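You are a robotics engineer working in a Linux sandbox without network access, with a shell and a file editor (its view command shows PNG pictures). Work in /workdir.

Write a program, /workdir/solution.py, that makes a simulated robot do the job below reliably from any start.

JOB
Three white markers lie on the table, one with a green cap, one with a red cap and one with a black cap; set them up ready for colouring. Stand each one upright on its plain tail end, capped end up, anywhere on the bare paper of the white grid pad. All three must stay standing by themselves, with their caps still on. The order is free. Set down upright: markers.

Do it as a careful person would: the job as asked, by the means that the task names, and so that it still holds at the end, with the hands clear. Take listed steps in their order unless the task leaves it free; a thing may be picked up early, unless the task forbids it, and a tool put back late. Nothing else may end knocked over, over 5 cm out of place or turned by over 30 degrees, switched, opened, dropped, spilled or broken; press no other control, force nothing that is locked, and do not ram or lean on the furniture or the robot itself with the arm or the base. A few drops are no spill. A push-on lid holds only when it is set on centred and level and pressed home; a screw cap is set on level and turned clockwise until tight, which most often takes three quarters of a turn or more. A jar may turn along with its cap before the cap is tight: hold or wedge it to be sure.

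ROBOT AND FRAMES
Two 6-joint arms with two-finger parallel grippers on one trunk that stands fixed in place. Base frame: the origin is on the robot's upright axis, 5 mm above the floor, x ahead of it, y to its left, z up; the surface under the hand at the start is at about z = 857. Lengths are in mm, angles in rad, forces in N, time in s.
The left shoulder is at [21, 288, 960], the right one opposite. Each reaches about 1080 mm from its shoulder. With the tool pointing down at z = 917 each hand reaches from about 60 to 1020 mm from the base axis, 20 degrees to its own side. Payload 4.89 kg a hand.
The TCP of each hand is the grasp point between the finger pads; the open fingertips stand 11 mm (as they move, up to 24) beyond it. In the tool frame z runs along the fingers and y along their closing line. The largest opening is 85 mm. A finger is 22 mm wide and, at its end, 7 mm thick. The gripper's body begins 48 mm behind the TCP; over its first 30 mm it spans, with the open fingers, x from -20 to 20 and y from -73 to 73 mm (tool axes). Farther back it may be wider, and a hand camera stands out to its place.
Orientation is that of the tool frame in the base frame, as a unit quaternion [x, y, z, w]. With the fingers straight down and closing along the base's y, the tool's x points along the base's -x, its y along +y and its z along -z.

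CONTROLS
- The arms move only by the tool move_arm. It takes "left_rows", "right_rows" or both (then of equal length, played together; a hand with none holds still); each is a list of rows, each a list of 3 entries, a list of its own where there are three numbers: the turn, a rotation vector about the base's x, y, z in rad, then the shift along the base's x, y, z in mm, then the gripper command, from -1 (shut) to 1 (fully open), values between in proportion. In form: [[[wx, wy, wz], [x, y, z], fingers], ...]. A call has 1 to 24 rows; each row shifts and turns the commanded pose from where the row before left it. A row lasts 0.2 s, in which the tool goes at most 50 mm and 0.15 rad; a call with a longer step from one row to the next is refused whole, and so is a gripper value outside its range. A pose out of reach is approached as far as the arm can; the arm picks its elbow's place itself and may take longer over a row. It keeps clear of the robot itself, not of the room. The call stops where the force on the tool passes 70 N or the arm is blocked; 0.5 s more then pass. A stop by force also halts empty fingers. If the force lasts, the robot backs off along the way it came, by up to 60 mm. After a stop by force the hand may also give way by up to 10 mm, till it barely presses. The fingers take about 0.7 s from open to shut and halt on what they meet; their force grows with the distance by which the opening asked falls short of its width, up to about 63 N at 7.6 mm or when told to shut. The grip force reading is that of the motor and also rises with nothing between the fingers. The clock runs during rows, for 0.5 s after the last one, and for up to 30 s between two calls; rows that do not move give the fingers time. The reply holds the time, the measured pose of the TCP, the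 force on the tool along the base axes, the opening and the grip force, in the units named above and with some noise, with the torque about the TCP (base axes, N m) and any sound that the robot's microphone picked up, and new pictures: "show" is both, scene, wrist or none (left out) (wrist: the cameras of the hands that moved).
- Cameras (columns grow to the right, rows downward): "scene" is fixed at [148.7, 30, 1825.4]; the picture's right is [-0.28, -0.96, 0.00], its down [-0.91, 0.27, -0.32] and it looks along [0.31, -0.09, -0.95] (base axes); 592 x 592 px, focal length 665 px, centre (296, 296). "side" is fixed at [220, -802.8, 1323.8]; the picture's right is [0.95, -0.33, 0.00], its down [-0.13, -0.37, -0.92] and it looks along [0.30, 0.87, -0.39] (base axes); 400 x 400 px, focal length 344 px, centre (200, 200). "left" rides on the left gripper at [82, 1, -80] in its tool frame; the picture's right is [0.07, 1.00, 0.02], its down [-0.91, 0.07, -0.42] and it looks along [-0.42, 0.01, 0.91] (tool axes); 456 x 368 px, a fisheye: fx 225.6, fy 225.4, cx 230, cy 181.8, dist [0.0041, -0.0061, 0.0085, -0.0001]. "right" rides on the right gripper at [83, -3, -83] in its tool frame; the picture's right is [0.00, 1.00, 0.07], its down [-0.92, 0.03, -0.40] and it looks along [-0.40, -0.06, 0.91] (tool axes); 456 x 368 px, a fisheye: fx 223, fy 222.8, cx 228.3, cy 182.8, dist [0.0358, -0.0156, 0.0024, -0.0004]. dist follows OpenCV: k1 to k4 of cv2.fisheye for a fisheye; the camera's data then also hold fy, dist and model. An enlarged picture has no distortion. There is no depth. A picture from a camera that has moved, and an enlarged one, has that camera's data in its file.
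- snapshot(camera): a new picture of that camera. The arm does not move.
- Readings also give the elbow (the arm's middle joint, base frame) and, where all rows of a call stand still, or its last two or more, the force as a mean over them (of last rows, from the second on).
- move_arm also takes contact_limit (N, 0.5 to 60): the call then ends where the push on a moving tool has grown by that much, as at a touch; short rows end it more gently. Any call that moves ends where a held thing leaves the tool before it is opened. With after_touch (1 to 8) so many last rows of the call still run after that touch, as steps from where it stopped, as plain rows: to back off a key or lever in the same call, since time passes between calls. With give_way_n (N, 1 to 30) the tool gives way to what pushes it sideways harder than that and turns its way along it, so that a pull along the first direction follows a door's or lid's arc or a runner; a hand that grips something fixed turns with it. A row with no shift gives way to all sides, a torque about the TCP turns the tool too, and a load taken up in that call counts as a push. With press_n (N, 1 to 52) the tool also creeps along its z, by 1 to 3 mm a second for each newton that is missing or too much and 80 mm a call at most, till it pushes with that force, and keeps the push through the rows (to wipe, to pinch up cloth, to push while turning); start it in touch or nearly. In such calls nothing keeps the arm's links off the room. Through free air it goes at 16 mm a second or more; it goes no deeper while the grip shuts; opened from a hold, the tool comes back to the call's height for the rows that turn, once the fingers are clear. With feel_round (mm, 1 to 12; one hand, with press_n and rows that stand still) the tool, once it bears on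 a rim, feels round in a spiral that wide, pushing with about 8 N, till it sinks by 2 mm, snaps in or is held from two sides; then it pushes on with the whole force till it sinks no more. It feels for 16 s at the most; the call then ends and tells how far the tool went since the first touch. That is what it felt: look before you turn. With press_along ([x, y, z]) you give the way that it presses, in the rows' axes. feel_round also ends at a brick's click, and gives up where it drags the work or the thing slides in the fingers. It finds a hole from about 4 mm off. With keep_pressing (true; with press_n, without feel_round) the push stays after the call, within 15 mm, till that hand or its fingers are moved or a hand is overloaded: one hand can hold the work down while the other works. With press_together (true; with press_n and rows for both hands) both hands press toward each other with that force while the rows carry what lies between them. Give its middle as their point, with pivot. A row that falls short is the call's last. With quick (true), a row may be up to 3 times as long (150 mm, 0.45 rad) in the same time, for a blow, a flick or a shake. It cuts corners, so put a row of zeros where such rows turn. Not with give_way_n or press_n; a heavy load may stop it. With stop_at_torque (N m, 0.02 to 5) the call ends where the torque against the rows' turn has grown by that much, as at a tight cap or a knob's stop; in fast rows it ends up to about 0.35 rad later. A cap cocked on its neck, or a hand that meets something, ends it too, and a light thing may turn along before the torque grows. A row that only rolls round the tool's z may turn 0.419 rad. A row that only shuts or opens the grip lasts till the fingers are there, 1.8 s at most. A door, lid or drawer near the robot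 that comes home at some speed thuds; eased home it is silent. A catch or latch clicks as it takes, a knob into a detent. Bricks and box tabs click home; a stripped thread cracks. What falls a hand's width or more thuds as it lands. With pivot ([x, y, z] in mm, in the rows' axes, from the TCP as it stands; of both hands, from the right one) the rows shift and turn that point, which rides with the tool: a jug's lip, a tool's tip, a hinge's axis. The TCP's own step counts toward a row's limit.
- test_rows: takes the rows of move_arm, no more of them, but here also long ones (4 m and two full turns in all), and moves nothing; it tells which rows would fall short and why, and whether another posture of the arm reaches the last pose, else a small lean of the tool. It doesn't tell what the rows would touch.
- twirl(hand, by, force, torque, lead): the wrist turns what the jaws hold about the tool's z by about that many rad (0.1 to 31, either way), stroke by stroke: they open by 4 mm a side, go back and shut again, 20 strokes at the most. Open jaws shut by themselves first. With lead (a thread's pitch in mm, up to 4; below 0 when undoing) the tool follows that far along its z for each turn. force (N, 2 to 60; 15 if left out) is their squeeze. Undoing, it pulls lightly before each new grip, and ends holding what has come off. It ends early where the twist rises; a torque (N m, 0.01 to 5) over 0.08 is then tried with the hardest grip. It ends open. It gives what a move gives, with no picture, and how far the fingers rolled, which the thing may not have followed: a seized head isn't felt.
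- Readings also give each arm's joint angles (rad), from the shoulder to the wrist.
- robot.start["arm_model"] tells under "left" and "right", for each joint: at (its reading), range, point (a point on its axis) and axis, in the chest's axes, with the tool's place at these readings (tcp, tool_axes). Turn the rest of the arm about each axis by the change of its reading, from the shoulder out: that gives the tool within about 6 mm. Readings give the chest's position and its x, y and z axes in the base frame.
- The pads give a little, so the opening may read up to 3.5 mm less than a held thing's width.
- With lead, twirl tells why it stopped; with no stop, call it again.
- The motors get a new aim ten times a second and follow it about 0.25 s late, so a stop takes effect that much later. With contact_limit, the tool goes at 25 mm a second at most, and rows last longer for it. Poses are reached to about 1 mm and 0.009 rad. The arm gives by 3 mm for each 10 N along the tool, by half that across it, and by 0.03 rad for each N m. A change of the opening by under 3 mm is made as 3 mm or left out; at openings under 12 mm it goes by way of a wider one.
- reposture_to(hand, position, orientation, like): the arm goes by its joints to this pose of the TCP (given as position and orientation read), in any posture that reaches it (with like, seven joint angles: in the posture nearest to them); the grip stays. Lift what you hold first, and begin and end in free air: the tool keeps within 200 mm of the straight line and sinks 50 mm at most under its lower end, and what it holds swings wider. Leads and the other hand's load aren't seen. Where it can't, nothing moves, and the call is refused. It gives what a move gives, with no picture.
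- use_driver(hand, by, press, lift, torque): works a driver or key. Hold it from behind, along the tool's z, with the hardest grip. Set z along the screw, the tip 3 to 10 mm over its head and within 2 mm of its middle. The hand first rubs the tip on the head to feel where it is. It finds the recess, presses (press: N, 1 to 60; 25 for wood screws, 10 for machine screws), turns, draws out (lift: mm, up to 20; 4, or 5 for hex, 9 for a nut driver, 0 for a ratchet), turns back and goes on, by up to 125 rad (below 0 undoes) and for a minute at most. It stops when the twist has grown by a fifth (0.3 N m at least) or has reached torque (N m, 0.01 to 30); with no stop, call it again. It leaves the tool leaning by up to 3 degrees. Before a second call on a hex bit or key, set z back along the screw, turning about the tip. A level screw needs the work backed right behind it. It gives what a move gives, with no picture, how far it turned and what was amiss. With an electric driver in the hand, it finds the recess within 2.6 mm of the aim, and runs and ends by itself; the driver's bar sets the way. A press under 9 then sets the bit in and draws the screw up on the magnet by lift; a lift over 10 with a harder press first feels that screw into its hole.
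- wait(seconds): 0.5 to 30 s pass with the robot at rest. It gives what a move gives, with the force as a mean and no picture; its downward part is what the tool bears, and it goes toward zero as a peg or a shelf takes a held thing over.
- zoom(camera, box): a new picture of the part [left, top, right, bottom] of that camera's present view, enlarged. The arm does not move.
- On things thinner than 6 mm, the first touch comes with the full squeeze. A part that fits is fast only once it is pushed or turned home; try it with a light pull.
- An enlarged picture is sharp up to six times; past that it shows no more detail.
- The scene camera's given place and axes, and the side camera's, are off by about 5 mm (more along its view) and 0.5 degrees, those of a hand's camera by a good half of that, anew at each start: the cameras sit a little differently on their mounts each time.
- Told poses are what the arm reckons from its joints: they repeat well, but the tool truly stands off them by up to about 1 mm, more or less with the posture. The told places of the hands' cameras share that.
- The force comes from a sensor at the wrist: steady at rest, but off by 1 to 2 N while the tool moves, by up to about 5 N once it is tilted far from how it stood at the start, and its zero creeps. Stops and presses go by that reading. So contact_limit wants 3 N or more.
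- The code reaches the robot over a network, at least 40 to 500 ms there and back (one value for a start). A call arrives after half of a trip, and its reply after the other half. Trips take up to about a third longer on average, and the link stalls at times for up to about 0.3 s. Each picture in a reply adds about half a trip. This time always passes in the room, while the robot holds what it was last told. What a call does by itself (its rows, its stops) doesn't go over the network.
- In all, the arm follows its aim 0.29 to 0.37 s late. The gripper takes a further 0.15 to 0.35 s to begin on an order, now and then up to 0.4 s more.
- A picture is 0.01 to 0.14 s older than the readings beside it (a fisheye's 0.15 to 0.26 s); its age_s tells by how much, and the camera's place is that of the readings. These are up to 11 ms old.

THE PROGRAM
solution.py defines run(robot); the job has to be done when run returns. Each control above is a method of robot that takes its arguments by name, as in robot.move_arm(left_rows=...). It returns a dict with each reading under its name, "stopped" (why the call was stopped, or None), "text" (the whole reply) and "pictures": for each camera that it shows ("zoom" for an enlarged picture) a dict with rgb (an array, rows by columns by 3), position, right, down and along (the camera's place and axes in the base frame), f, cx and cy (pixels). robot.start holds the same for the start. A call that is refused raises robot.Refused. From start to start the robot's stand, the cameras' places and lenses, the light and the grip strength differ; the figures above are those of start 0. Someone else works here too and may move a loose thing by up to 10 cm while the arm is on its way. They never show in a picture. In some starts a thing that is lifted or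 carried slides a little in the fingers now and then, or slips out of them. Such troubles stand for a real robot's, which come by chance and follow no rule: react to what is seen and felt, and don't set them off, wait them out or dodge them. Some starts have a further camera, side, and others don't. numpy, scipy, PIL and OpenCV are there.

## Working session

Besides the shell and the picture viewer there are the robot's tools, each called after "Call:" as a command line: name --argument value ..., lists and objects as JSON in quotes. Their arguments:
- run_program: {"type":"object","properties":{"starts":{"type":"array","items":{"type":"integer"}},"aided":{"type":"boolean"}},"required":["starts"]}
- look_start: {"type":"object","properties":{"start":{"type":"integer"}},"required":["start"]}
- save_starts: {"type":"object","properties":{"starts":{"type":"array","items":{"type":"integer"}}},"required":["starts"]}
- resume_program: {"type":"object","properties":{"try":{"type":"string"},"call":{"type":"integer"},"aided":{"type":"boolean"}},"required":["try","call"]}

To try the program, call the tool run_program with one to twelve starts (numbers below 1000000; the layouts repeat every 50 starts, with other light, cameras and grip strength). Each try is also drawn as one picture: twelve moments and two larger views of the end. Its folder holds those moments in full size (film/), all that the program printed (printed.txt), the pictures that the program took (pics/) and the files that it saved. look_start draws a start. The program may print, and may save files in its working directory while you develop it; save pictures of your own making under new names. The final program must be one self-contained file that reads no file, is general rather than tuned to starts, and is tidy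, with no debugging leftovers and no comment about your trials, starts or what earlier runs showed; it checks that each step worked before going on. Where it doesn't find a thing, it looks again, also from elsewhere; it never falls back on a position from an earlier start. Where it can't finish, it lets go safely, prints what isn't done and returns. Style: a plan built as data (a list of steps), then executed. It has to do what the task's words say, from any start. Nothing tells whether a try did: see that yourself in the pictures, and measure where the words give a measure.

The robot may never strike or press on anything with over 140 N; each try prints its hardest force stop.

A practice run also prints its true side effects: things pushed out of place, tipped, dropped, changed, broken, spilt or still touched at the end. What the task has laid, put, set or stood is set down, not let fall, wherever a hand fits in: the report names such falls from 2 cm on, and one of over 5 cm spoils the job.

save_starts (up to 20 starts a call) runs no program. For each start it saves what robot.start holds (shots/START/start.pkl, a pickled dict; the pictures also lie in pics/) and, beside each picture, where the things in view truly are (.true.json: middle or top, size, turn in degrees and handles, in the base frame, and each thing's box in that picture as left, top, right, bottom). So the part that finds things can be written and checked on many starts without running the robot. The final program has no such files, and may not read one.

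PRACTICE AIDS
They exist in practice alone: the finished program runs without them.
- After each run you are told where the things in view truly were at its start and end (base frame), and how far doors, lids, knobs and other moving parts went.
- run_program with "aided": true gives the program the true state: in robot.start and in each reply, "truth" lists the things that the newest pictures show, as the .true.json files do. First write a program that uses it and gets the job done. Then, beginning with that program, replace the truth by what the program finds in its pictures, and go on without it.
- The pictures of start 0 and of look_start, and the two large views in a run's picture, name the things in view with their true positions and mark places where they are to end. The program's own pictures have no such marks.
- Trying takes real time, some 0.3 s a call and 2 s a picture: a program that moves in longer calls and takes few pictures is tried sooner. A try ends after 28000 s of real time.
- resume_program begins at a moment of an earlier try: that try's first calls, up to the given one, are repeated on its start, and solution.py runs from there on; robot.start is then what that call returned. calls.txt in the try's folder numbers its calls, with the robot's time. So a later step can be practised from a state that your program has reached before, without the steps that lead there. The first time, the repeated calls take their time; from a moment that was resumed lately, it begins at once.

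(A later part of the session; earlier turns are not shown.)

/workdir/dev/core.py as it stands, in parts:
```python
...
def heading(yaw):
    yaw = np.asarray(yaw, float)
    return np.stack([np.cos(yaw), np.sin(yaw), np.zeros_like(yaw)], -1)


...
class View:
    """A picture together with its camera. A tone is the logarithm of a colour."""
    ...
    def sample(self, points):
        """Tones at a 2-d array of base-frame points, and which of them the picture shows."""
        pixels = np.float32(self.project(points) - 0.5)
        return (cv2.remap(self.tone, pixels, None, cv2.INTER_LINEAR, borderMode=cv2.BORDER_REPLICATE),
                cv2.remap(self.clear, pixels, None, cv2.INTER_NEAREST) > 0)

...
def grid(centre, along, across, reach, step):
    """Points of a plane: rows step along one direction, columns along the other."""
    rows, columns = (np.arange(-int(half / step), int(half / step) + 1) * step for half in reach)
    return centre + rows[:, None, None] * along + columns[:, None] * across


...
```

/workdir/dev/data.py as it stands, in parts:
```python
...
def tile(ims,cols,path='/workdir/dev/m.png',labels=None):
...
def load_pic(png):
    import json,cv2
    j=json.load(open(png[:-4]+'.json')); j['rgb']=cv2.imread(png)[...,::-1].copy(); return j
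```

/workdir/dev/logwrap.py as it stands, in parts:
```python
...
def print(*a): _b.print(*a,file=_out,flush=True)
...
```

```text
truly, at the start (base frame, mm): green marker middle [442.0, -208.0, 779.0], turned 95.0 degrees; grid paper pad middle [728.0, 15.0, 776.0], turned -84.0 degrees; red marker middle [434.0, -24.0, 779.0], turned 107.0 degrees; black marker middle [427.0, 145.0, 779.0], turned 76.0 degrees; black marker cap middle [484.0, 127.0, 779.0], turned 79.0 degrees; tea stamp case spine middle [788.0, 245.0, 786.0], turned to -0.0 degrees (shut 0.0, open 90.0); tea stamp case sleeve middle [795.0, 175.0, 793.0], turned to -0.0 degrees (shut 0.0, open 5.0); tea stamp case lid middle [796.0, 170.0, 791.0], turned to -0.0 degrees (shut 0.0, open 90.0); round greeting stamp middle [709.0, -444.0, 779.0], turned 96.0 degrees; stamp positioner lid middle [707.0, -461.0, 784.0], turned to -0.0 degrees (shut 0.0, open 174.0); tea stamp case middle [795.0, 174.0, 782.0], turned -84.0 degrees; stamp positioner middle [715.0, -460.0, 777.0], turned -84.0 degrees; garden stamp case middle [639.0, 425.0, 777.0], turned -83.0 degrees; green marker cap middle [502.0, -206.0, 779.0], turned 98.0 degrees; red marker cap middle [493.0, -10.0, 779.0], turned 110.0 degrees; garden stamp case spine middle [628.0, 506.0, 775.0], turned to 90.0 degrees (shut 0.0, open 90.0)
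truly, at the end (base frame, mm): green marker middle [655.0, -160.0, 848.0], turned -15.0 degrees; grid paper pad middle [728.0, 15.0, 776.0], turned -84.0 degrees; red marker middle [626.0, 31.0, 848.0], turned 1.0 degrees; black marker middle [605.0, 174.0, 848.0], turned 15.0 degrees; black marker cap middle [605.0, 174.0, 908.0], turned 15.0 degrees; garden stamp case middle [639.0, 425.0, 777.0], turned -83.0 degrees; garden stamp case spine middle [628.0, 506.0, 775.0], turned to 90.0 degrees (shut 0.0, open 90.0); green marker cap middle [655.0, -160.0, 908.0], turned -15.0 degrees; garden stamp case sleeve middle [618.0, 585.0, 774.0], turned to -0.0 degrees (shut 0.0, open 5.0); garden stamp case lid middle [618.0, 590.0, 776.0], turned to 90.0 degrees (shut 0.0, open 90.0); stamp positioner lid middle [707.0, -461.0, 784.0], turned to -0.0 degrees (shut 0.0, open 174.0); round greeting stamp middle [709.0, -444.0, 779.0], turned 96.0 degrees; stamp positioner middle [715.0, -460.0, 777.0], turned -84.0 degrees; red ink pad lid middle [686.0, -628.0, 787.0], turned to -0.0 degrees (shut 0.0, open 118.0); red ink pad middle [687.0, -628.0, 779.0], turned -90.0 degrees; desk mat middle [755.0, 519.0, 772.0], turned -84.0 degrees
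truly, parts that move: tea stamp case spine turns from 0 (shut) to 90 (open) degrees: -0 at the start, -0 to -0 on the way, -0 at the end; tea stamp case sleeve turns from 0 (shut) to 5 (open) degrees: -0 at the start, -0 to -0 on the way, -0 at the end; tea stamp case lid turns from 0 (shut) to 90 (open) degrees: -0 at the start, -0 to -0 on the way, -0 at the end; stamp positioner lid turns from 0 (shut) to 174 (open) degrees: -0 at the start, -0 to -0 on the way, -0 at the end; garden stamp case spine turns from 0 (shut) to 90 (open) degrees: 90 at the start, 90 to 90 on the way, 90 at the end; red ink pad lid turns from 0 (shut) to 118 (open) degrees: -0 at the start, -0 to -0 on the way, -0 at the end; garden stamp case sleeve turns from 0 (shut) to 5 (open) degrees: -0 at the start, -0 to -0 on the way, -0 at the end; garden stamp case lid turns from 0 (shut) to 90 (open) degrees: 90 at the start, 90 to 90 on the way, 90 at the end
All three markers stand on the pad.

start 20445: the program ran to its end; ended at 179 s after 83 calls; force stops 0; side effects: none; picture: runs/029_start20445/film.png
truly, at the start (base frame, mm): green marker middle [384.0, -101.0, 769.0], turned 104.0 degrees; grid paper pad middle [621.0, 41.0, 767.0], turned -90.0 degrees; red marker middle [388.0, 135.0, 769.0], turned -90.0 degrees; black marker middle [380.0, 26.0, 769.0], turned -80.0 degrees; tea stamp case spine middle [693.0, 237.0, 776.0], turned to -0.0 degrees (shut 0.0, open 90.0); garden stamp case middle [577.0, 408.0, 768.0], turned -88.0 degrees; tea stamp case sleeve middle [693.0, 175.0, 782.0], turned to -0.0 degrees (shut 0.0, open 5.0); tea stamp case lid middle [693.0, 171.0, 780.0], turned to -0.0 degrees (shut 0.0, open 90.0); tea stamp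 case middle [693.0, 174.0, 772.0], turned -90.0 degrees; garden stamp case spine middle [575.0, 479.0, 766.0], turned to 90.0 degrees (shut 0.0, open 90.0); moth stamp middle [737.0, 421.0, 767.0], turned -92.0 degrees; green marker cap middle [436.0, -91.0, 769.0], turned 109.0 degrees; desk mat middle [687.0, 480.0, 764.0], turned -90.0 degrees; round greeting stamp middle [566.0, -360.0, 770.0], turned 90.0 degrees; daisy stamp sheet middle [782.0, 420.0, 765.0], turned -92.0 degrees; stamp positioner lid middle [562.0, -374.0, 774.0], turned to -0.0 degrees (shut 0.0, open 174.0)
truly, at the end (base frame, mm): green marker middle [538.0, -105.0, 830.0], turned -30.0 degrees; grid paper pad middle [621.0, 41.0, 767.0], turned -90.0 degrees; red marker middle [539.0, 186.0, 830.0], turned 30.0 degrees; black marker middle [538.0, 30.0, 830.0], turned -150.0 degrees; red marker cap middle [539.0, 186.0, 884.0], turned 30.0 degrees; stamp positioner lid middle [562.0, -374.0, 774.0], turned to -0.0 degrees (shut 0.0, open 174.0); red ink pad lid middle [531.0, -521.0, 777.0], turned to -0.0 degrees (shut 0.0, open 118.0); round greeting stamp middle [566.0, -360.0, 770.0], turned 90.0 degrees; red ink pad middle [532.0, -521.0, 769.0], turned -81.0 degrees; stamp positioner middle [570.0, -374.0, 768.0], turned -90.0 degrees; garden stamp case middle [577.0, 408.0, 768.0], turned -88.0 degrees; garden stamp case spine middle [575.0, 479.0, 766.0], turned to 90.0 degrees (shut 0.0, open 90.0); black ink cube lid middle [605.0, -495.0, 779.0], turned -100.0 degrees; black ink cube middle [605.0, -495.0, 771.0], turned -100.0 degrees; garden stamp case lid middle [573.0, 554.0, 767.0], turned to 90.0 degrees (shut 0.0, open 90.0); garden stamp case sleeve middle [573.0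, 550.0, 765.0], turned to -0.0 degrees (shut 0.0, open 5.0)
truly, parts that move: tea stamp case spine turns from 0 (shut) to 90 (open) degrees: -0 at the start, -0 to -0 on the way, -0 at the end; tea stamp case sleeve turns from 0 (shut) to 5 (open) degrees: -0 at the start, -0 to -0 on the way, -0 at the end; tea stamp case lid turns from 0 (shut) to 90 (open) degrees: -0 at the start, -0 to -0 on the way, -0 at the end; garden stamp case spine turns from 0 (shut) to 90 (open) degrees: 90 at the start, 90 to 90 on the way, 90 at the end; stamp positioner lid turns from 0 (shut) to 174 (open) degrees: -0 at the start, -0 to -0 on the way, -0 at the end; month stamp case spine turns from 0 (shut) to 90 (open) degrees: -0 at the start, -0 to -0 on the way, -0 at the end; garden stamp case sleeve turns from 0 (shut) to 5 (open) degrees: -0 at the start, -0 to -0 on the way, -0 at the end; garden stamp case lid turns from 0 (shut) to 90 (open) degrees: 90 at the start, 90 to 90 on the way, 90 at the end
All three markers stand on the pad.

start 20546: the program ran to its end; ended at 181 s after 83 calls; force stops 0; side effects: none; picture: runs/029_start20546/film.png
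truly, at the start (base frame, mm): green marker middle [406.0, -76.0, 778.0], turned 100.0 degrees; grid paper pad middle [646.0, 78.0, 776.0], turned -87.0 degrees; red marker middle [376.0, 206.0, 778.0], turned -70.0 degrees; black marker middle [387.0, 23.0, 778.0], turned -76.0 degrees; garden stamp case middle [587.0, 449.0, 777.0], turned -86.0 degrees; moth stamp middle [749.0, 468.0, 775.0], turned -89.0 degrees; tea stamp case spine middle [711.0, 280.0, 785.0], turned to -0.0 degrees (shut 0.0, open 90.0); desk mat middle [696.0, 526.0, 773.0], turned -87.0 degrees; garden stamp case spine middle [582.0, 521.0, 775.0], turned to 90.0 degrees (shut 0.0, open 90.0); best-wishes stamp middle [793.0, 469.0, 775.0], turned -89.0 degrees; daisy stamp sheet middle [795.0, 469.0, 774.0], turned -89.0 degrees; tea stamp case sleeve middle [714.0, 217.0, 792.0], turned to -0.0 degrees (shut 0.0, open 5.0); tea stamp case lid middle [714.0, 212.0, 790.0], turned to -0.0 degrees (shut 0.0, open 90.0); fern stamp middle [746.0, 567.0, 775.0], turned -83.0 degrees; tea stamp case middle [714.0, 216.0, 781.0], turned -87.0 degrees; garden stamp case sleeve middle [577.0, 592.0, 774.0], turned to -0.0 degrees (shut 0.0, open 5.0)
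truly, at the end (base frame, mm): green marker middle [558.0, 175.0, 840.0], turned 1.0 degrees; grid paper pad middle [646.0, 78.0, 776.0], turned -87.0 degrees; red marker middle [574.0, -82.0, 840.0], turned -15.0 degrees; black marker middle [574.0, 21.0, 840.0], turned -150.0 degrees; green marker cap middle [558.0, 175.0, 895.0], turned 1.0 degrees; red ink pad lid middle [584.0, -494.0, 786.0], turned to -0.0 degrees (shut 0.0, open 118.0); garden stamp case middle [587.0, 449.0, 777.0], turned -86.0 degrees; red ink pad middle [585.0, -494.0, 778.0], turned -82.0 degrees; stamp positioner lid middle [602.0, -345.0, 783.0], turned to -0.0 degrees (shut 0.0, open 174.0); garden stamp case spine middle [582.0, 521.0, 775.0], turned to 90.0 degrees (shut 0.0, open 90.0); round greeting stamp middle [605.0, -331.0, 779.0], turned 93.0 degrees; stamp positioner middle [610.0, -345.0, 777.0], turned -87.0 degrees; garden stamp case sleeve middle [577.0, 592.0, 774.0], turned to -0.0 degrees (shut 0.0, open 5.0); garden stamp case lid middle [577.0, 597.0, 776.0], turned to 90.0 degrees (shut 0.0, open 90.0); blue ink pad lid middle [603.0, -601.0, 786.0], turned to -0.0 degrees (shut 0.0, open 118.0); blue ink pad middle [604.0, -601.0, 778.0], turned -92.0 degrees
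truly, parts that move: tea stamp case spine turns from 0 (shut) to 90 (open) degrees: -0 at the start, -0 to -0 on the way, -0 at the end; garden stamp case spine turns from 0 (shut) to 90 (open) degrees: 90 at the start, 90 to 90 on the way, 90 at the end; tea stamp case sleeve turns from 0 (shut) to 5 (open) degrees: -0 at the start, -0 to -0 on the way, -0 at the end; tea stamp case lid turns from 0 (shut) to 90 (open) degrees: -0 at the start, -0 to -0 on the way, -0 at the end; garden stamp case sleeve turns from 0 (shut) to 5 (open) degrees: -0 at the start, -0 to -0 on the way, -0 at the end; garden stamp case lid turns from 0 (shut) to 90 (open) degrees: 90 at the start, 90 to 90 on the way, 90 at the end; month stamp case spine turns from 0 (shut) to 90 (open) degrees: -0 at the start, -0 to -0 on the way, -0 at the end; stamp positioner lid turns from 0 (shut) to 174 (open) degrees: -0 at the start, -0 to -0 on the way, -0 at the end
All three markers stand on the pad.

start 20647: the program ran to its end; ended at 186 s after 83 calls; force stops 0; side effects: none; picture: runs/029_start20647/film.png
truly, at the start (base frame, mm): green marker middle [403.0, 18.0, 860.0], turned -104.0 degrees; grid paper pad middle [675.0, 14.0, 858.0], turned -94.0 degrees; red marker middle [384.0, -133.0, 860.0], turned -108.0 degrees; black marker middle [400.0, 142.0, 860.0], turned 81.0 degrees; black marker cap middle [458.0, 129.0, 860.0], turned 83.0 degrees; tea stamp case sleeve middle [765.0, 157.0, 875.0], turned to -0.0 degrees (shut 0.0, open 5.0); tea stamp case lid middle [765.0, 152.0, 873.0], turned to -0.0 degrees (shut 0.0, open 90.0); tea stamp case spine middle [769.0, 226.0, 868.0], turned to -0.0 degrees (shut 0.0, open 90.0); green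 marker cap middle [346.0, 35.0, 860.0], turned -102.0 degrees; tea stamp case middle [765.0, 156.0, 864.0], turned -94.0 degrees; garden stamp case middle [655.0, 424.0, 859.0], turned -92.0 degrees; red marker cap middle [329.0, -111.0, 860.0], turned -106.0 degrees; gift tag stamp middle [777.0, 13.0, 865.0], turned -135.0 degrees; month stamp case spine middle [749.0, -86.0, 868.0], turned to -0.0 degrees (shut 0.0, open 90.0); craft mat middle [767.0, -13.0, 854.0], turned -94.0 degrees; round greeting stamp middle [583.0, -425.0, 861.0], turned 86.0 degrees
truly, at the end (base frame, mm): green marker middle [574.0, -12.0, 928.0], turned 135.0 degrees; grid paper pad middle [675.0, 14.0, 858.0], turned -94.0 degrees; red marker middle [564.0, -148.0, 928.0], turned -30.0 degrees; black marker middle [595.0, 156.0, 928.0], turned 16.0 degrees; stamp positioner lid middle [578.0, -440.0, 865.0], turned to -0.0 degrees (shut 0.0, open 174.0); round greeting stamp middle [583.0, -425.0, 861.0], turned 86.0 degrees; stamp positioner middle [586.0, -441.0, 859.0], turned -94.0 degrees; red marker cap middle [563.0, -148.0, 987.0], turned -30.0 degrees; black marker cap middle [595.0, 156.0, 987.0], turned 16.0 degrees; red ink pad lid middle [537.0, -600.0, 869.0], turned to -0.0 degrees (shut 0.0, open 118.0); red ink pad middle [538.0, -601.0, 860.0], turned -97.0 degrees; garden stamp case middle [655.0, 424.0, 859.0], turned -92.0 degrees; garden stamp case spine middle [658.0, 503.0, 857.0], turned to 90.0 degrees (shut 0.0, open 90.0); purple ink cube lid middle [639.0, -611.0, 872.0], turned -149.0 degrees; purple ink cube middle [639.0, -611.0, 862.0], turned -149.0 degrees; garden stamp case sleeve middle [661.0, 581.0, 856.0], turned to -0.0 degrees (shut 0.0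, open 5.0)
truly, parts that move: tea stamp case sleeve turns from 0 (shut) to 5 (open) degrees: -0 at the start, -0 to -0 on the way, -0 at the end; tea stamp case lid turns from 0 (shut) to 90 (open) degrees: -0 at the start, -0 to -0 on the way, -0 at the end; tea stamp case spine turns from 0 (shut) to 90 (open) degrees: -0 at the start, -0 to -0 on the way, -0 at the end; month stamp case spine turns from 0 (shut) to 90 (open) degrees: -0 at the start, -0 to -0 on the way, -0 at the end; stamp positioner lid turns from 0 (shut) to 174 (open) degrees: -0 at the start, -0 to -0 on the way, -0 at the end; garden stamp case spine turns from 0 (shut) to 90 (open) degrees: 90 at the start, 90 to 90 on the way, 90 at the end; garden stamp case sleeve turns from 0 (shut) to 5 (open) degrees: -0 at the start, -0 to -0 on the way, -0 at the end; garden stamp case lid turns from 0 (shut) to 90 (open) degrees: 90 at the start, 90 to 90 on the way, 90 at the end
All three markers stand on the pad.

start 20748: the program ran to its end; ended at 179 s after 79 calls; force stops 0; side effects: none; picture: runs/029_start20748/film.png
truly, at the start (base frame, mm): green marker middle [395.0, 37.0, 706.0], turned 75.0 degrees; grid paper pad middle [652.0, 89.0, 703.0], turned -86.0 degrees; red marker middle [406.0, -90.0, 706.0], turned 81.0 degrees; black marker middle [368.0, 194.0, 706.0], turned 100.0 degrees; tea stamp case spine middle [713.0, 299.0, 712.0], turned to -0.0 degrees (shut 0.0, open 90.0); tea stamp case sleeve middle [718.0, 234.0, 719.0], turned to -0.0 degrees (shut 0.0, open 5.0); tea stamp case lid middle [719.0, 229.0, 717.0], turned to -0.0 degrees (shut 0.0, open 90.0); tea stamp case middle [718.0, 233.0, 709.0], turned -86.0 degrees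; moth stamp middle [747.0, 493.0, 703.0], turned -88.0 degrees; garden stamp case middle [581.0, 468.0, 705.0], turned -84.0 degrees; best-wishes stamp middle [792.0, 495.0, 703.0], turned -88.0 degrees; daisy stamp sheet middle [794.0, 495.0, 701.0], turned -88.0 degrees; desk mat middle [690.0, 551.0, 700.0], turned -86.0 degrees; daisy stamp middle [842.0, 514.0, 703.0], turned -88.0 degrees; garden stamp case spine middle [574.0, 543.0, 702.0], turned to 90.0 degrees (shut 0.0, open 90.0); round greeting stamp middle [622.0, -333.0, 707.0], turned 94.0 degrees
truly, at the end (base frame, mm): green marker middle [571.0, 23.0, 769.0], turned -15.0 degrees; grid paper pad middle [652.0, 89.0, 703.0], turned -86.0 degrees; red marker middle [579.0, -83.0, 769.0], turned -15.0 degrees; black marker middle [551.0, 234.0, 769.0], turned 30.0 degrees; black marker cap middle [551.0, 234.0, 825.0], turned 30.0 degrees; garden stamp case middle [581.0, 468.0, 705.0], turned -84.0 degrees; red ink pad lid middle [597.0, -503.0, 714.0], turned to -0.0 degrees (shut 0.0, open 118.0); red ink pad middle [598.0, -503.0, 706.0], turned -77.0 degrees; stamp positioner lid middle [620.0, -348.0, 711.0], turned to -0.0 degrees (shut 0.0, open 174.0); garden stamp case spine middle [574.0, 543.0, 702.0], turned to 90.0 degrees (shut 0.0, open 90.0); round greeting stamp middle [622.0, -333.0, 707.0], turned 94.0 degrees; stamp positioner middle [627.0, -347.0, 705.0], turned -86.0 degrees; garden stamp case sleeve middle [567.0, 616.0, 702.0], turned to -0.0 degrees (shut 0.0, open 5.0); garden stamp case lid middle [566.0, 620.0, 704.0], turned to 90.0 degrees (shut 0.0, open 90.0); blue ink pad lid middle [620.0, -613.0, 714.0], turned to -0.0 degrees (shut 0.0, open 118.0); blue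 ink pad middle [621.0, -613.0, 706.0], turned -69.0 degrees
truly, parts that move: tea stamp case spine turns from 0 (shut) to 90 (open) degrees: -0 at the start, -0 to -0 on the way, -0 at the end; tea stamp case sleeve turns from 0 (shut) to 5 (open) degrees: -0 at the start, -0 to -0 on the way, -0 at the end; tea stamp case lid turns from 0 (shut) to 90 (open) degrees: -0 at the start, -0 to -0 on the way, -0 at the end; garden stamp case spine turns from 0 (shut) to 90 (open) degrees: 90 at the start, 90 to 90 on the way, 90 at the end; stamp positioner lid turns from 0 (shut) to 174 (open) degrees: -0 at the start, -0 to -0 on the way, -0 at the end; garden stamp case sleeve turns from 0 (shut) to 5 (open) degrees: -0 at the start, -0 to -0 on the way, -0 at the end; garden stamp case lid turns from 0 (shut) to 90 (open) degrees: 90 at the start, 90 to 90 on the way, 90 at the end; month stamp case spine turns from 0 (shut) to 90 (open) degrees: -0 at the start, -0 to -0 on the way, -0 at the end
All three markers stand on the pad.

start 20849: the program ran to its end; ended at 160 s after 81 calls; force stops 0; side effects: none; picture: runs/029_start20849/film.png
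truly, at the start (base frame, mm): green marker middle [402.0, -81.0, 739.0], turned 99.0 degrees; grid paper pad middle [632.0, 81.0, 736.0], turned -85.0 degrees; red marker middle [383.0, 22.0, 739.0], turned 97.0 degrees; black marker middle [388.0, 164.0, 739.0], turned 91.0 degrees; tea stamp case spine middle [688.0, 280.0, 745.0], turned to -0.0 degrees (shut 0.0, open 90.0); moth stamp middle [717.0, 464.0, 736.0], turned -87.0 degrees; garden stamp case middle [561.0, 439.0, 738.0], turned -84.0 degrees; tea stamp case sleeve middle [693.0, 218.0, 751.0], turned to -0.0 degrees (shut 0.0, open 5.0); best-wishes stamp middle [760.0, 466.0, 736.0], turned -87.0 degrees; daisy stamp sheet middle [762.0, 466.0, 734.0], turned -87.0 degrees; tea stamp case lid middle [693.0, 214.0, 750.0], turned to -0.0 degrees (shut 0.0, open 90.0); desk mat middle [663.0, 518.0, 733.0], turned -85.0 degrees; tea stamp case middle [693.0, 217.0, 742.0], turned -85.0 degrees; garden stamp case spine middle [553.0, 509.0, 735.0], turned to 90.0 degrees (shut 0.0, open 90.0); daisy stamp middle [807.0, 485.0, 736.0], turned -87.0 degrees; round greeting stamp middle [609.0, -319.0, 739.0], turned 95.0 degrees
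truly, at the end (base frame, mm): green marker middle [551.0, -78.0, 799.0], turned -15.0 degrees; grid paper pad middle [632.0, 81.0, 736.0], turned -85.0 degrees; red marker middle [558.0, 21.0, 799.0], turned 0.0 degrees; black marker middle [538.0, 230.0, 799.0], turned 30.0 degrees; black marker cap middle [538.0, 230.0, 852.0], turned 30.0 degrees; garden stamp case middle [561.0, 439.0, 738.0], turned -84.0 degrees; red ink pad lid middle [580.0, -479.0, 746.0], turned to -0.0 degrees (shut 0.0, open 118.0); red ink pad middle [581.0, -479.0, 739.0], turned -90.0 degrees; garden stamp case spine middle [553.0, 509.0, 735.0], turned to 90.0 degrees (shut 0.0, open 90.0); stamp positioner lid middle [607.0, -333.0, 743.0], turned to -0.0 degrees (shut 0.0, open 174.0); round greeting stamp middle [609.0, -319.0, 739.0], turned 95.0 degrees; stamp positioner middle [614.0, -332.0, 737.0], turned -85.0 degrees; garden stamp case sleeve middle [545.0, 578.0, 735.0], turned to -0.0 degrees (shut 0.0, open 5.0); garden stamp case lid middle [545.0, 582.0, 737.0], turned to 90.0 degrees (shut 0.0, open 90.0); black ink cube lid middle [682.0, -447.0, 749.0], turned -83.0 degrees; blue ink pad lid middle [620.0, -581.0, 746.0], turned to -0.0 degrees (shut 0.0, open 118.0)
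truly, parts that move: tea stamp case spine turns from 0 (shut) to 90 (open) degrees: -0 at the start, -0 to -0 on the way, -0 at the end; tea stamp case sleeve turns from 0 (shut) to 5 (open) degrees: -0 at the start, -0 to -0 on the way, -0 at the end; tea stamp case lid turns from 0 (shut) to 90 (open) degrees: -0 at the start, -0 to -0 on the way, -0 at the end; garden stamp case spine turns from 0 (shut) to 90 (open) degrees: 90 at the start, 90 to 90 on the way, 90 at the end; stamp positioner lid turns from 0 (shut) to 174 (open) degrees: -0 at the start, -0 to -0 on the way, -0 at the end; month stamp case spine turns from 0 (shut) to 90 (open) degrees: -0 at the start, -0 to -0 on the way, -0 at the end; garden stamp case sleeve turns from 0 (shut) to 5 (open) degrees: -0 at the start, -0 to -0 on the way, -0 at the end; garden stamp case lid turns from 0 (shut) to 90 (open) degrees: 90 at the start, 90 to 90 on the way, 90 at the end
All three markers stand on the pad.

start 20903: the program ran to its end; ended at 155 s after 80 calls; force stops 0; side effects: none; picture: runs/029_start20903/film.png
truly, at the start (base frame, mm): green marker middle [367.0, -24.0, 789.0], turned 100.0 degrees; grid paper pad middle [668.0, 3.0, 786.0], turned -89.0 degrees; red marker middle [368.0, 157.0, 789.0], turned 87.0 degrees; black marker middle [395.0, -166.0, 789.0], turned 79.0 degrees; month stamp case spine middle [753.0, -92.0, 796.0], turned to -0.0 degrees (shut 0.0, open 90.0); tea stamp case spine middle [745.0, 225.0, 796.0], turned to -0.0 degrees (shut 0.0, open 90.0); tea stamp case sleeve middle [747.0, 155.0, 803.0], turned to -0.0 degrees (shut 0.0, open 5.0); apple stamp middle [786.0, -59.0, 799.0], turned 50.0 degrees; round greeting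 stamp middle [615.0, -449.0, 790.0], turned 91.0 degrees; tea stamp case lid middle [747.0, 150.0, 801.0], turned to -0.0 degrees (shut 0.0, open 90.0); tea stamp case middle [747.0, 154.0, 792.0], turned -89.0 degrees; stamp positioner lid middle [611.0, -465.0, 794.0], turned to -0.0 degrees (shut 0.0, open 174.0); black marker cap middle [453.0, -181.0, 789.0], turned 82.0 degrees; stamp positioner middle [620.0, -465.0, 788.0], turned -89.0 degrees; sailboat stamp middle [741.0, -22.0, 799.0], turned 50.0 degrees; season stamp sheet middle [797.0, -38.0, 800.0], turned 50.0 degrees
truly, at the end (base frame, mm): green marker middle [565.0, 9.0, 857.0], turned 0.0 degrees; grid paper pad middle [668.0, 3.0, 786.0], turned -89.0 degrees; red marker middle [562.0, 164.0, 857.0], turned 30.0 degrees; black marker middle [579.0, -158.0, 857.0], turned -15.0 degrees; red marker cap middle [562.0, 164.0, 917.0], turned 30.0 degrees; stamp positioner lid middle [611.0, -465.0, 794.0], turned to -0.0 degrees (shut 0.0, open 174.0); black marker cap middle [579.0, -158.0, 917.0], turned -15.0 degrees; round greeting stamp middle [615.0, -449.0, 790.0], turned 91.0 degrees; garden stamp case middle [611.0, 415.0, 788.0], turned -87.0 degrees; stamp positioner middle [620.0, -465.0, 788.0], turned -89.0 degrees; garden stamp case spine middle [607.0, 495.0, 785.0], turned to 90.0 degrees (shut 0.0, open 90.0); garden stamp case sleeve middle [603.0, 574.0, 784.0], turned to -0.0 degrees (shut 0.0, open 5.0); garden stamp case lid middle [602.0, 579.0, 787.0], turned to 90.0 degrees (shut 0.0, open 90.0); red ink pad lid middle [582.0, -629.0, 798.0], turned to -0.0 degrees (shut 0.0, open 118.0); red ink pad middle [583.0, -629.0, 789.0], turned -85.0 degrees; desk mat middle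 [733.0, 498.0, 783.0], turned -89.0 degrees
truly, parts that move: month stamp case spine turns from 0 (shut) to 90 (open) degrees: -0 at the start, -0 to -0 on the way, -0 at the end; tea stamp case spine turns from 0 (shut) to 90 (open) degrees: -0 at the start, -0 to -0 on the way, -0 at the end; tea stamp case sleeve turns from 0 (shut) to 5 (open) degrees: -0 at the start, -0 to -0 on the way, -0 at the end; tea stamp case lid turns from 0 (shut) to 90 (open) degrees: -0 at the start, -0 to -0 on the way, -0 at the end; stamp positioner lid turns from 0 (shut) to 174 (open) degrees: -0 at the start, -0 to -0 on the way, -0 at the end; month stamp case sleeve turns from 0 (shut) to 5 (open) degrees: 0 at the start, 0 to 0 on the way, 0 at the end; garden stamp case spine turns from 0 (shut) to 90 (open) degrees: 90 at the start, 90 to 90 on the way, 90 at the end; garden stamp case sleeve turns from 0 (shut) to 5 (open) degrees: -0 at the start, -0 to -0 on the way, -0 at the end
All three markers stand on the pad.

start 21007: the program ran to its end; ended at 148 s after 80 calls; force stops 0; side effects: none; picture: runs/029_start21007/film.png
truly, at the start (base frame, mm): green marker middle [481.0, 150.0, 878.0], turned 103.0 degrees; grid paper pad middle [778.0, 33.0, 875.0], turned -84.0 degrees; red marker middle [516.0, -180.0, 878.0], turned 89.0 degrees; black marker middle [493.0, -37.0, 878.0], turned 77.0 degrees; red marker cap middle [577.0, -184.0, 878.0], turned 92.0 degrees; green marker cap middle [541.0, 160.0, 878.0], turned 106.0 degrees; black marker cap middle [552.0, -54.0, 878.0], turned 80.0 degrees; garden stamp case middle [686.0, 447.0, 876.0], turned -82.0 degrees; tea stamp case spine middle [837.0, 266.0, 885.0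], turned to -0.0 degrees (shut 0.0, open 90.0); tea stamp case sleeve middle [845.0, 195.0, 893.0], turned to -0.0 degrees (shut 0.0, open 5.0); tea stamp case lid middle [845.0, 190.0, 890.0], turned to -0.0 degrees (shut 0.0, open 90.0); tea stamp case middle [845.0, 194.0, 881.0], turned -84.0 degrees; garden stamp case spine middle [675.0, 528.0, 874.0], turned to 90.0 degrees (shut 0.0, open 90.0); December stamp middle [833.0, 27.0, 882.0], turned -125.0 degrees; fir tree stamp middle [879.0, 54.0, 888.0], turned 55.0 degrees; round greeting stamp middle [761.0, -431.0, 878.0], turned 96.0 degrees
truly, at the end (base frame, mm): green marker middle [667.0, 159.0, 948.0], turned 31.0 degrees; grid paper pad middle [778.0, 33.0, 875.0], turned -84.0 degrees; red marker middle [700.0, -160.0, 948.0], turned -30.0 degrees; black marker middle [679.0, -13.0, 948.0], turned -1.0 degrees; green marker cap middle [667.0, 159.0, 1009.0], turned 31.0 degrees; garden stamp case middle [686.0, 447.0, 876.0], turned -82.0 degrees; garden stamp case spine middle [675.0, 528.0, 874.0], turned to 90.0 degrees (shut 0.0, open 90.0); red marker cap middle [700.0, -161.0, 1009.0], turned -30.0 degrees; garden stamp case sleeve middle [664.0, 608.0, 873.0], turned to -0.0 degrees (shut 0.0, open 5.0); garden stamp case lid middle [664.0, 614.0, 875.0], turned to 90.0 degrees (shut 0.0, open 90.0); stamp positioner lid middle [758.0, -447.0, 883.0], turned to -0.0 degrees (shut 0.0, open 174.0); round greeting stamp middle [761.0, -431.0, 878.0], turned 96.0 degrees; stamp positioner middle [767.0, -447.0, 876.0], turned -84.0 degrees; red ink pad lid middle [729.0, -622.0, 886.0], turned to -0.0 degrees (shut 0.0, open 118.0); red ink pad middle [729.0, -620.0, 877.0], turned -20.0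 degrees
truly, parts that move: tea stamp case spine turns from 0 (shut) to 90 (open) degrees: -0 at the start, -0 to -0 on the way, -0 at the end; tea stamp case sleeve turns from 0 (shut) to 5 (open) degrees: -0 at the start, -0 to -0 on the way, -0 at the end; tea stamp case lid turns from 0 (shut) to 90 (open) degrees: -0 at the start, -0 to -0 on the way, -0 at the end; garden stamp case spine turns from 0 (shut) to 90 (open) degrees: 90 at the start, 90 to 90 on the way, 90 at the end; stamp positioner lid turns from 0 (shut) to 174 (open) degrees: -0 at the start, -0 to -0 on the way, -0 at the end; garden stamp case sleeve turns from 0 (shut) to 5 (open) degrees: -0 at the start, -0 to -0 on the way, -0 at the end; garden stamp case lid turns from 0 (shut) to 90 (open) degrees: 90 at the start, 90 to 90 on the way, 90 at the end; red ink pad lid turns from 0 (shut) to 118 (open) degrees: -0 at the start, -0 to -0 on the way, -0 at the end
All three markers stand on the pad.

start 21109: the program ran to its end; ended at 174 s after 84 calls; force stops 0; side effects: none; picture: runs/029_start21109/film.png
truly, at the start (base frame, mm): green marker middle [359.0, 9.0, 712.0], turned -83.0 degrees; grid paper pad middle [620.0, 13.0, 709.0], turned -90.0 degrees; red marker middle [364.0, -167.0, 712.0], turned -103.0 degrees; black marker middle [359.0, 149.0, 712.0], turned 72.0 degrees; tea stamp case spine middle [695.0, 218.0, 718.0], turned to -0.0 degrees (shut 0.0, open 90.0); garden stamp case middle [574.0, 397.0, 711.0], turned -88.0 degrees; tea stamp case sleeve middle [696.0, 153.0, 725.0], turned to -0.0 degrees (shut 0.0, open 5.0); tea stamp case lid middle [696.0, 148.0, 723.0], turned to -0.0 degrees (shut 0.0, open 90.0); month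 stamp case spine middle [697.0, -77.0, 718.0], turned to -0.0 degrees (shut 0.0, open 90.0); moth stamp middle [741.0, 411.0, 709.0], turned -92.0 degrees; tea stamp case middle [696.0, 152.0, 714.0], turned -90.0 degrees; garden stamp case spine middle [571.0, 471.0, 708.0], turned to 90.0 degrees (shut 0.0, open 90.0); desk mat middle [689.0, 472.0, 706.0], turned -90.0 degrees; apple stamp middle [729.0, -47.0, 721.0], turned 49.0 degrees; round greeting stamp middle [563.0, -407.0, 712.0], turned 90.0 degrees; best-wishes stamp middle [787.0, 409.0, 709.0], turned -92.0 degrees
truly, at the end (base frame, mm): green marker middle [532.0, 15.0, 775.0], turned -149.0 degrees; grid paper pad middle [620.0, 13.0, 709.0], turned -90.0 degrees; red marker middle [533.0, -150.0, 775.0], turned -149.0 degrees; black marker middle [528.0, 172.0, 775.0], turned 45.0 degrees; stamp positioner lid middle [559.0, -422.0, 716.0], turned to -0.0 degrees (shut 0.0, open 174.0); black marker cap middle [528.0, 172.0, 831.0], turned 45.0 degrees; round greeting stamp middle [563.0, -407.0, 712.0], turned 90.0 degrees; stamp positioner middle [567.0, -422.0, 711.0], turned -90.0 degrees; garden stamp case middle [574.0, 397.0, 711.0], turned -88.0 degrees; garden stamp case spine middle [571.0, 471.0, 708.0], turned to 90.0 degrees (shut 0.0, open 90.0); red marker cap middle [533.0, -150.0, 831.0], turned -149.0 degrees; red ink pad lid middle [519.0, -574.0, 720.0], turned to -0.0 degrees (shut 0.0, open 118.0); red ink pad middle [521.0, -574.0, 712.0], turned -93.0 degrees; garden stamp case lid middle [569.0, 549.0, 710.0], turned to 90.0 degrees (shut 0.0, open 90.0); garden stamp case sleeve middle [569.0, 545.0, 707.0], turned to -0.0 degrees (shut 0.0, open 5.0); black ink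 cube lid middle [628.0, -565.0, 722.0], turned -47.0 degrees
truly, parts that move: tea stamp case spine turns from 0 (shut) to 90 (open) degrees: -0 at the start, -0 to -0 on the way, -0 at the end; tea stamp case sleeve turns from 0 (shut) to 5 (open) degrees: -0 at the start, -0 to -0 on the way, -0 at the end; tea stamp case lid turns from 0 (shut) to 90 (open) degrees: -0 at the start, -0 to -0 on the way, -0 at the end; month stamp case spine turns from 0 (shut) to 90 (open) degrees: -0 at the start, -0 to -0 on the way, -0 at the end; garden stamp case spine turns from 0 (shut) to 90 (open) degrees: 90 at the start, 90 to 90 on the way, 90 at the end; stamp positioner lid turns from 0 (shut) to 174 (open) degrees: -0 at the start, -0 to -0 on the way, -0 at the end; month stamp case sleeve turns from 0 (shut) to 5 (open) degrees: 0 at the start, 0 to 0 on the way, 0 at the end; red ink pad lid turns from 0 (shut) to 118 (open) degrees: -0 at the start, -0 to -0 on the way, -0 at the end
All three markers stand on the pad.
```

```bash
cd /workdir/dev && python - <<'EOF'
import glob,cv2,numpy as np
from core import *
from data import *
pads={20011:[757,40,817],20142:[722,-20,758],20243:[685,-2,745],20344:[728,15,776],20445:[621,41,767],20546:[646,78,776],20647:[675,14,858],20748:[652,89,703],20849:[632,81,736],20903:[668,3,786],21007:[778,33,875],21109:[620,13,709]}
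ims=[];labs=[]
for s,c in pads.items():
    f=sorted(glob.glob(f'../runs/029_start{s}/pics/*_scene.png'))[-1]; v=View(load_pic(f))
    tone,seen=v.sample(grid(np.array(c,float)-[30,0,0],heading(0),heading(np.pi/2),(200,280),1.5))
    ims.append((np.exp(tone)-8)*1.2*seen[...,None]); labs.append(s)
tile(ims,3,labels=labs)
EOF
```

```text
(no output)
```

View /workdir/dev/m.png

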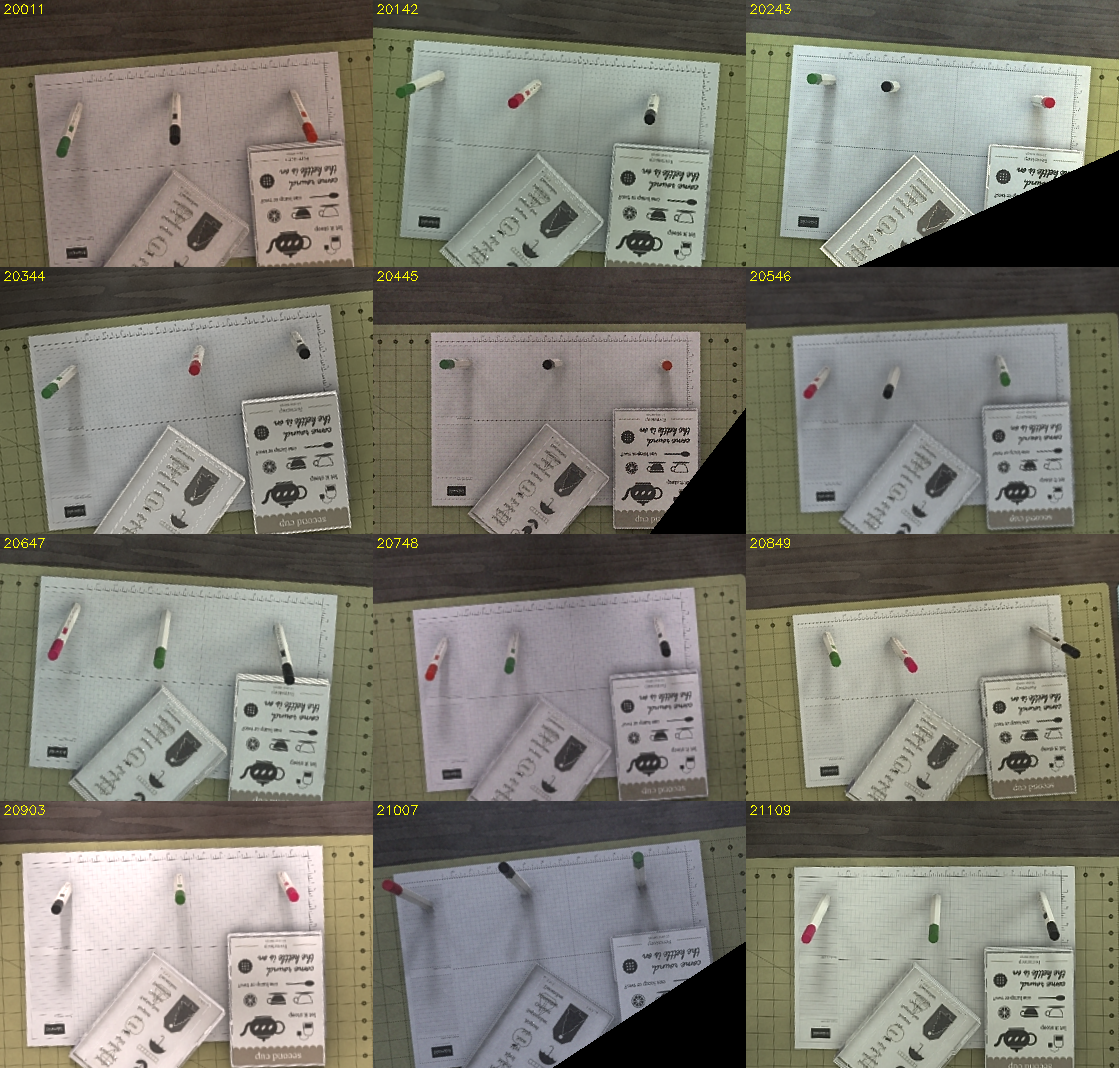

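View /workdir/runs/029_start20142/film.png

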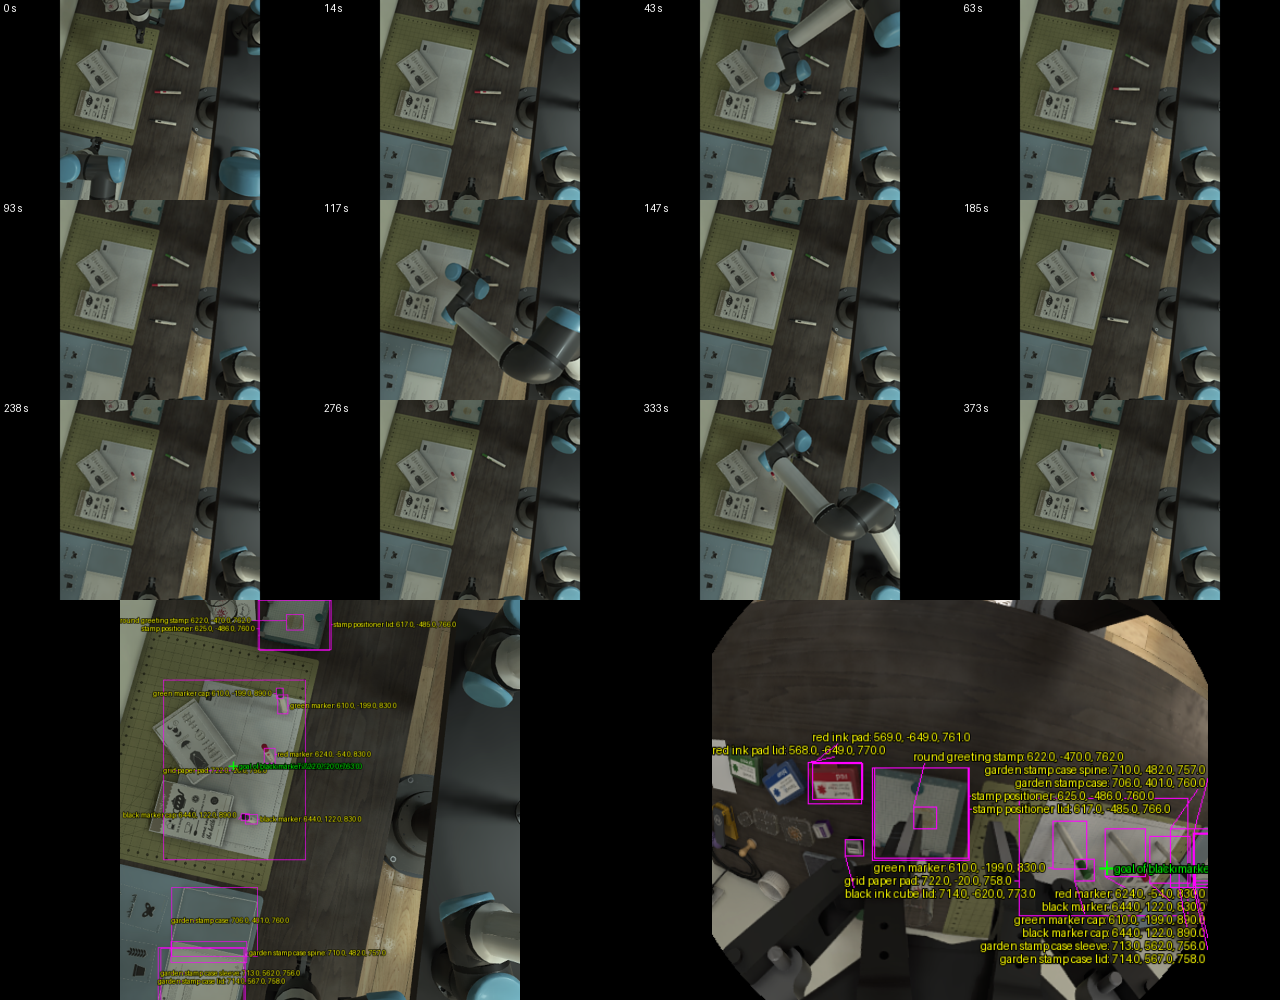

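```bash
cd /workdir && cmp solution.py runs/029_start21109/solution.py && echo same; grep -nE "open\(|pickle|truth|imwrite|TODO|debug" solution.py; grep -n "print(" solution.py; python - <<'EOF'
import ast,re
s=open('/workdir/solution.py').read(); t=ast.parse(s)
names={n.name for n in ast.walk(t) if isinstance(n,(ast.FunctionDef,ast.ClassDef))}|{n.id for n in ast.walk(t) if isinstance(n,ast.Name) and n.id.isupper()}
print('unused:',[n for n in names if len(re.findall(r'\b'+n+r'\b',s))<2], 'longest line',max(map(len,s.splitlines())))
EOF
```

```text
same
848:                print(f"Setback in step {step}: {trouble}")
1049:        print("Not done: " + "; ".join(undone) if undone else "All three markers stand on the pad.")
unused: ['run'] longest line 119
```

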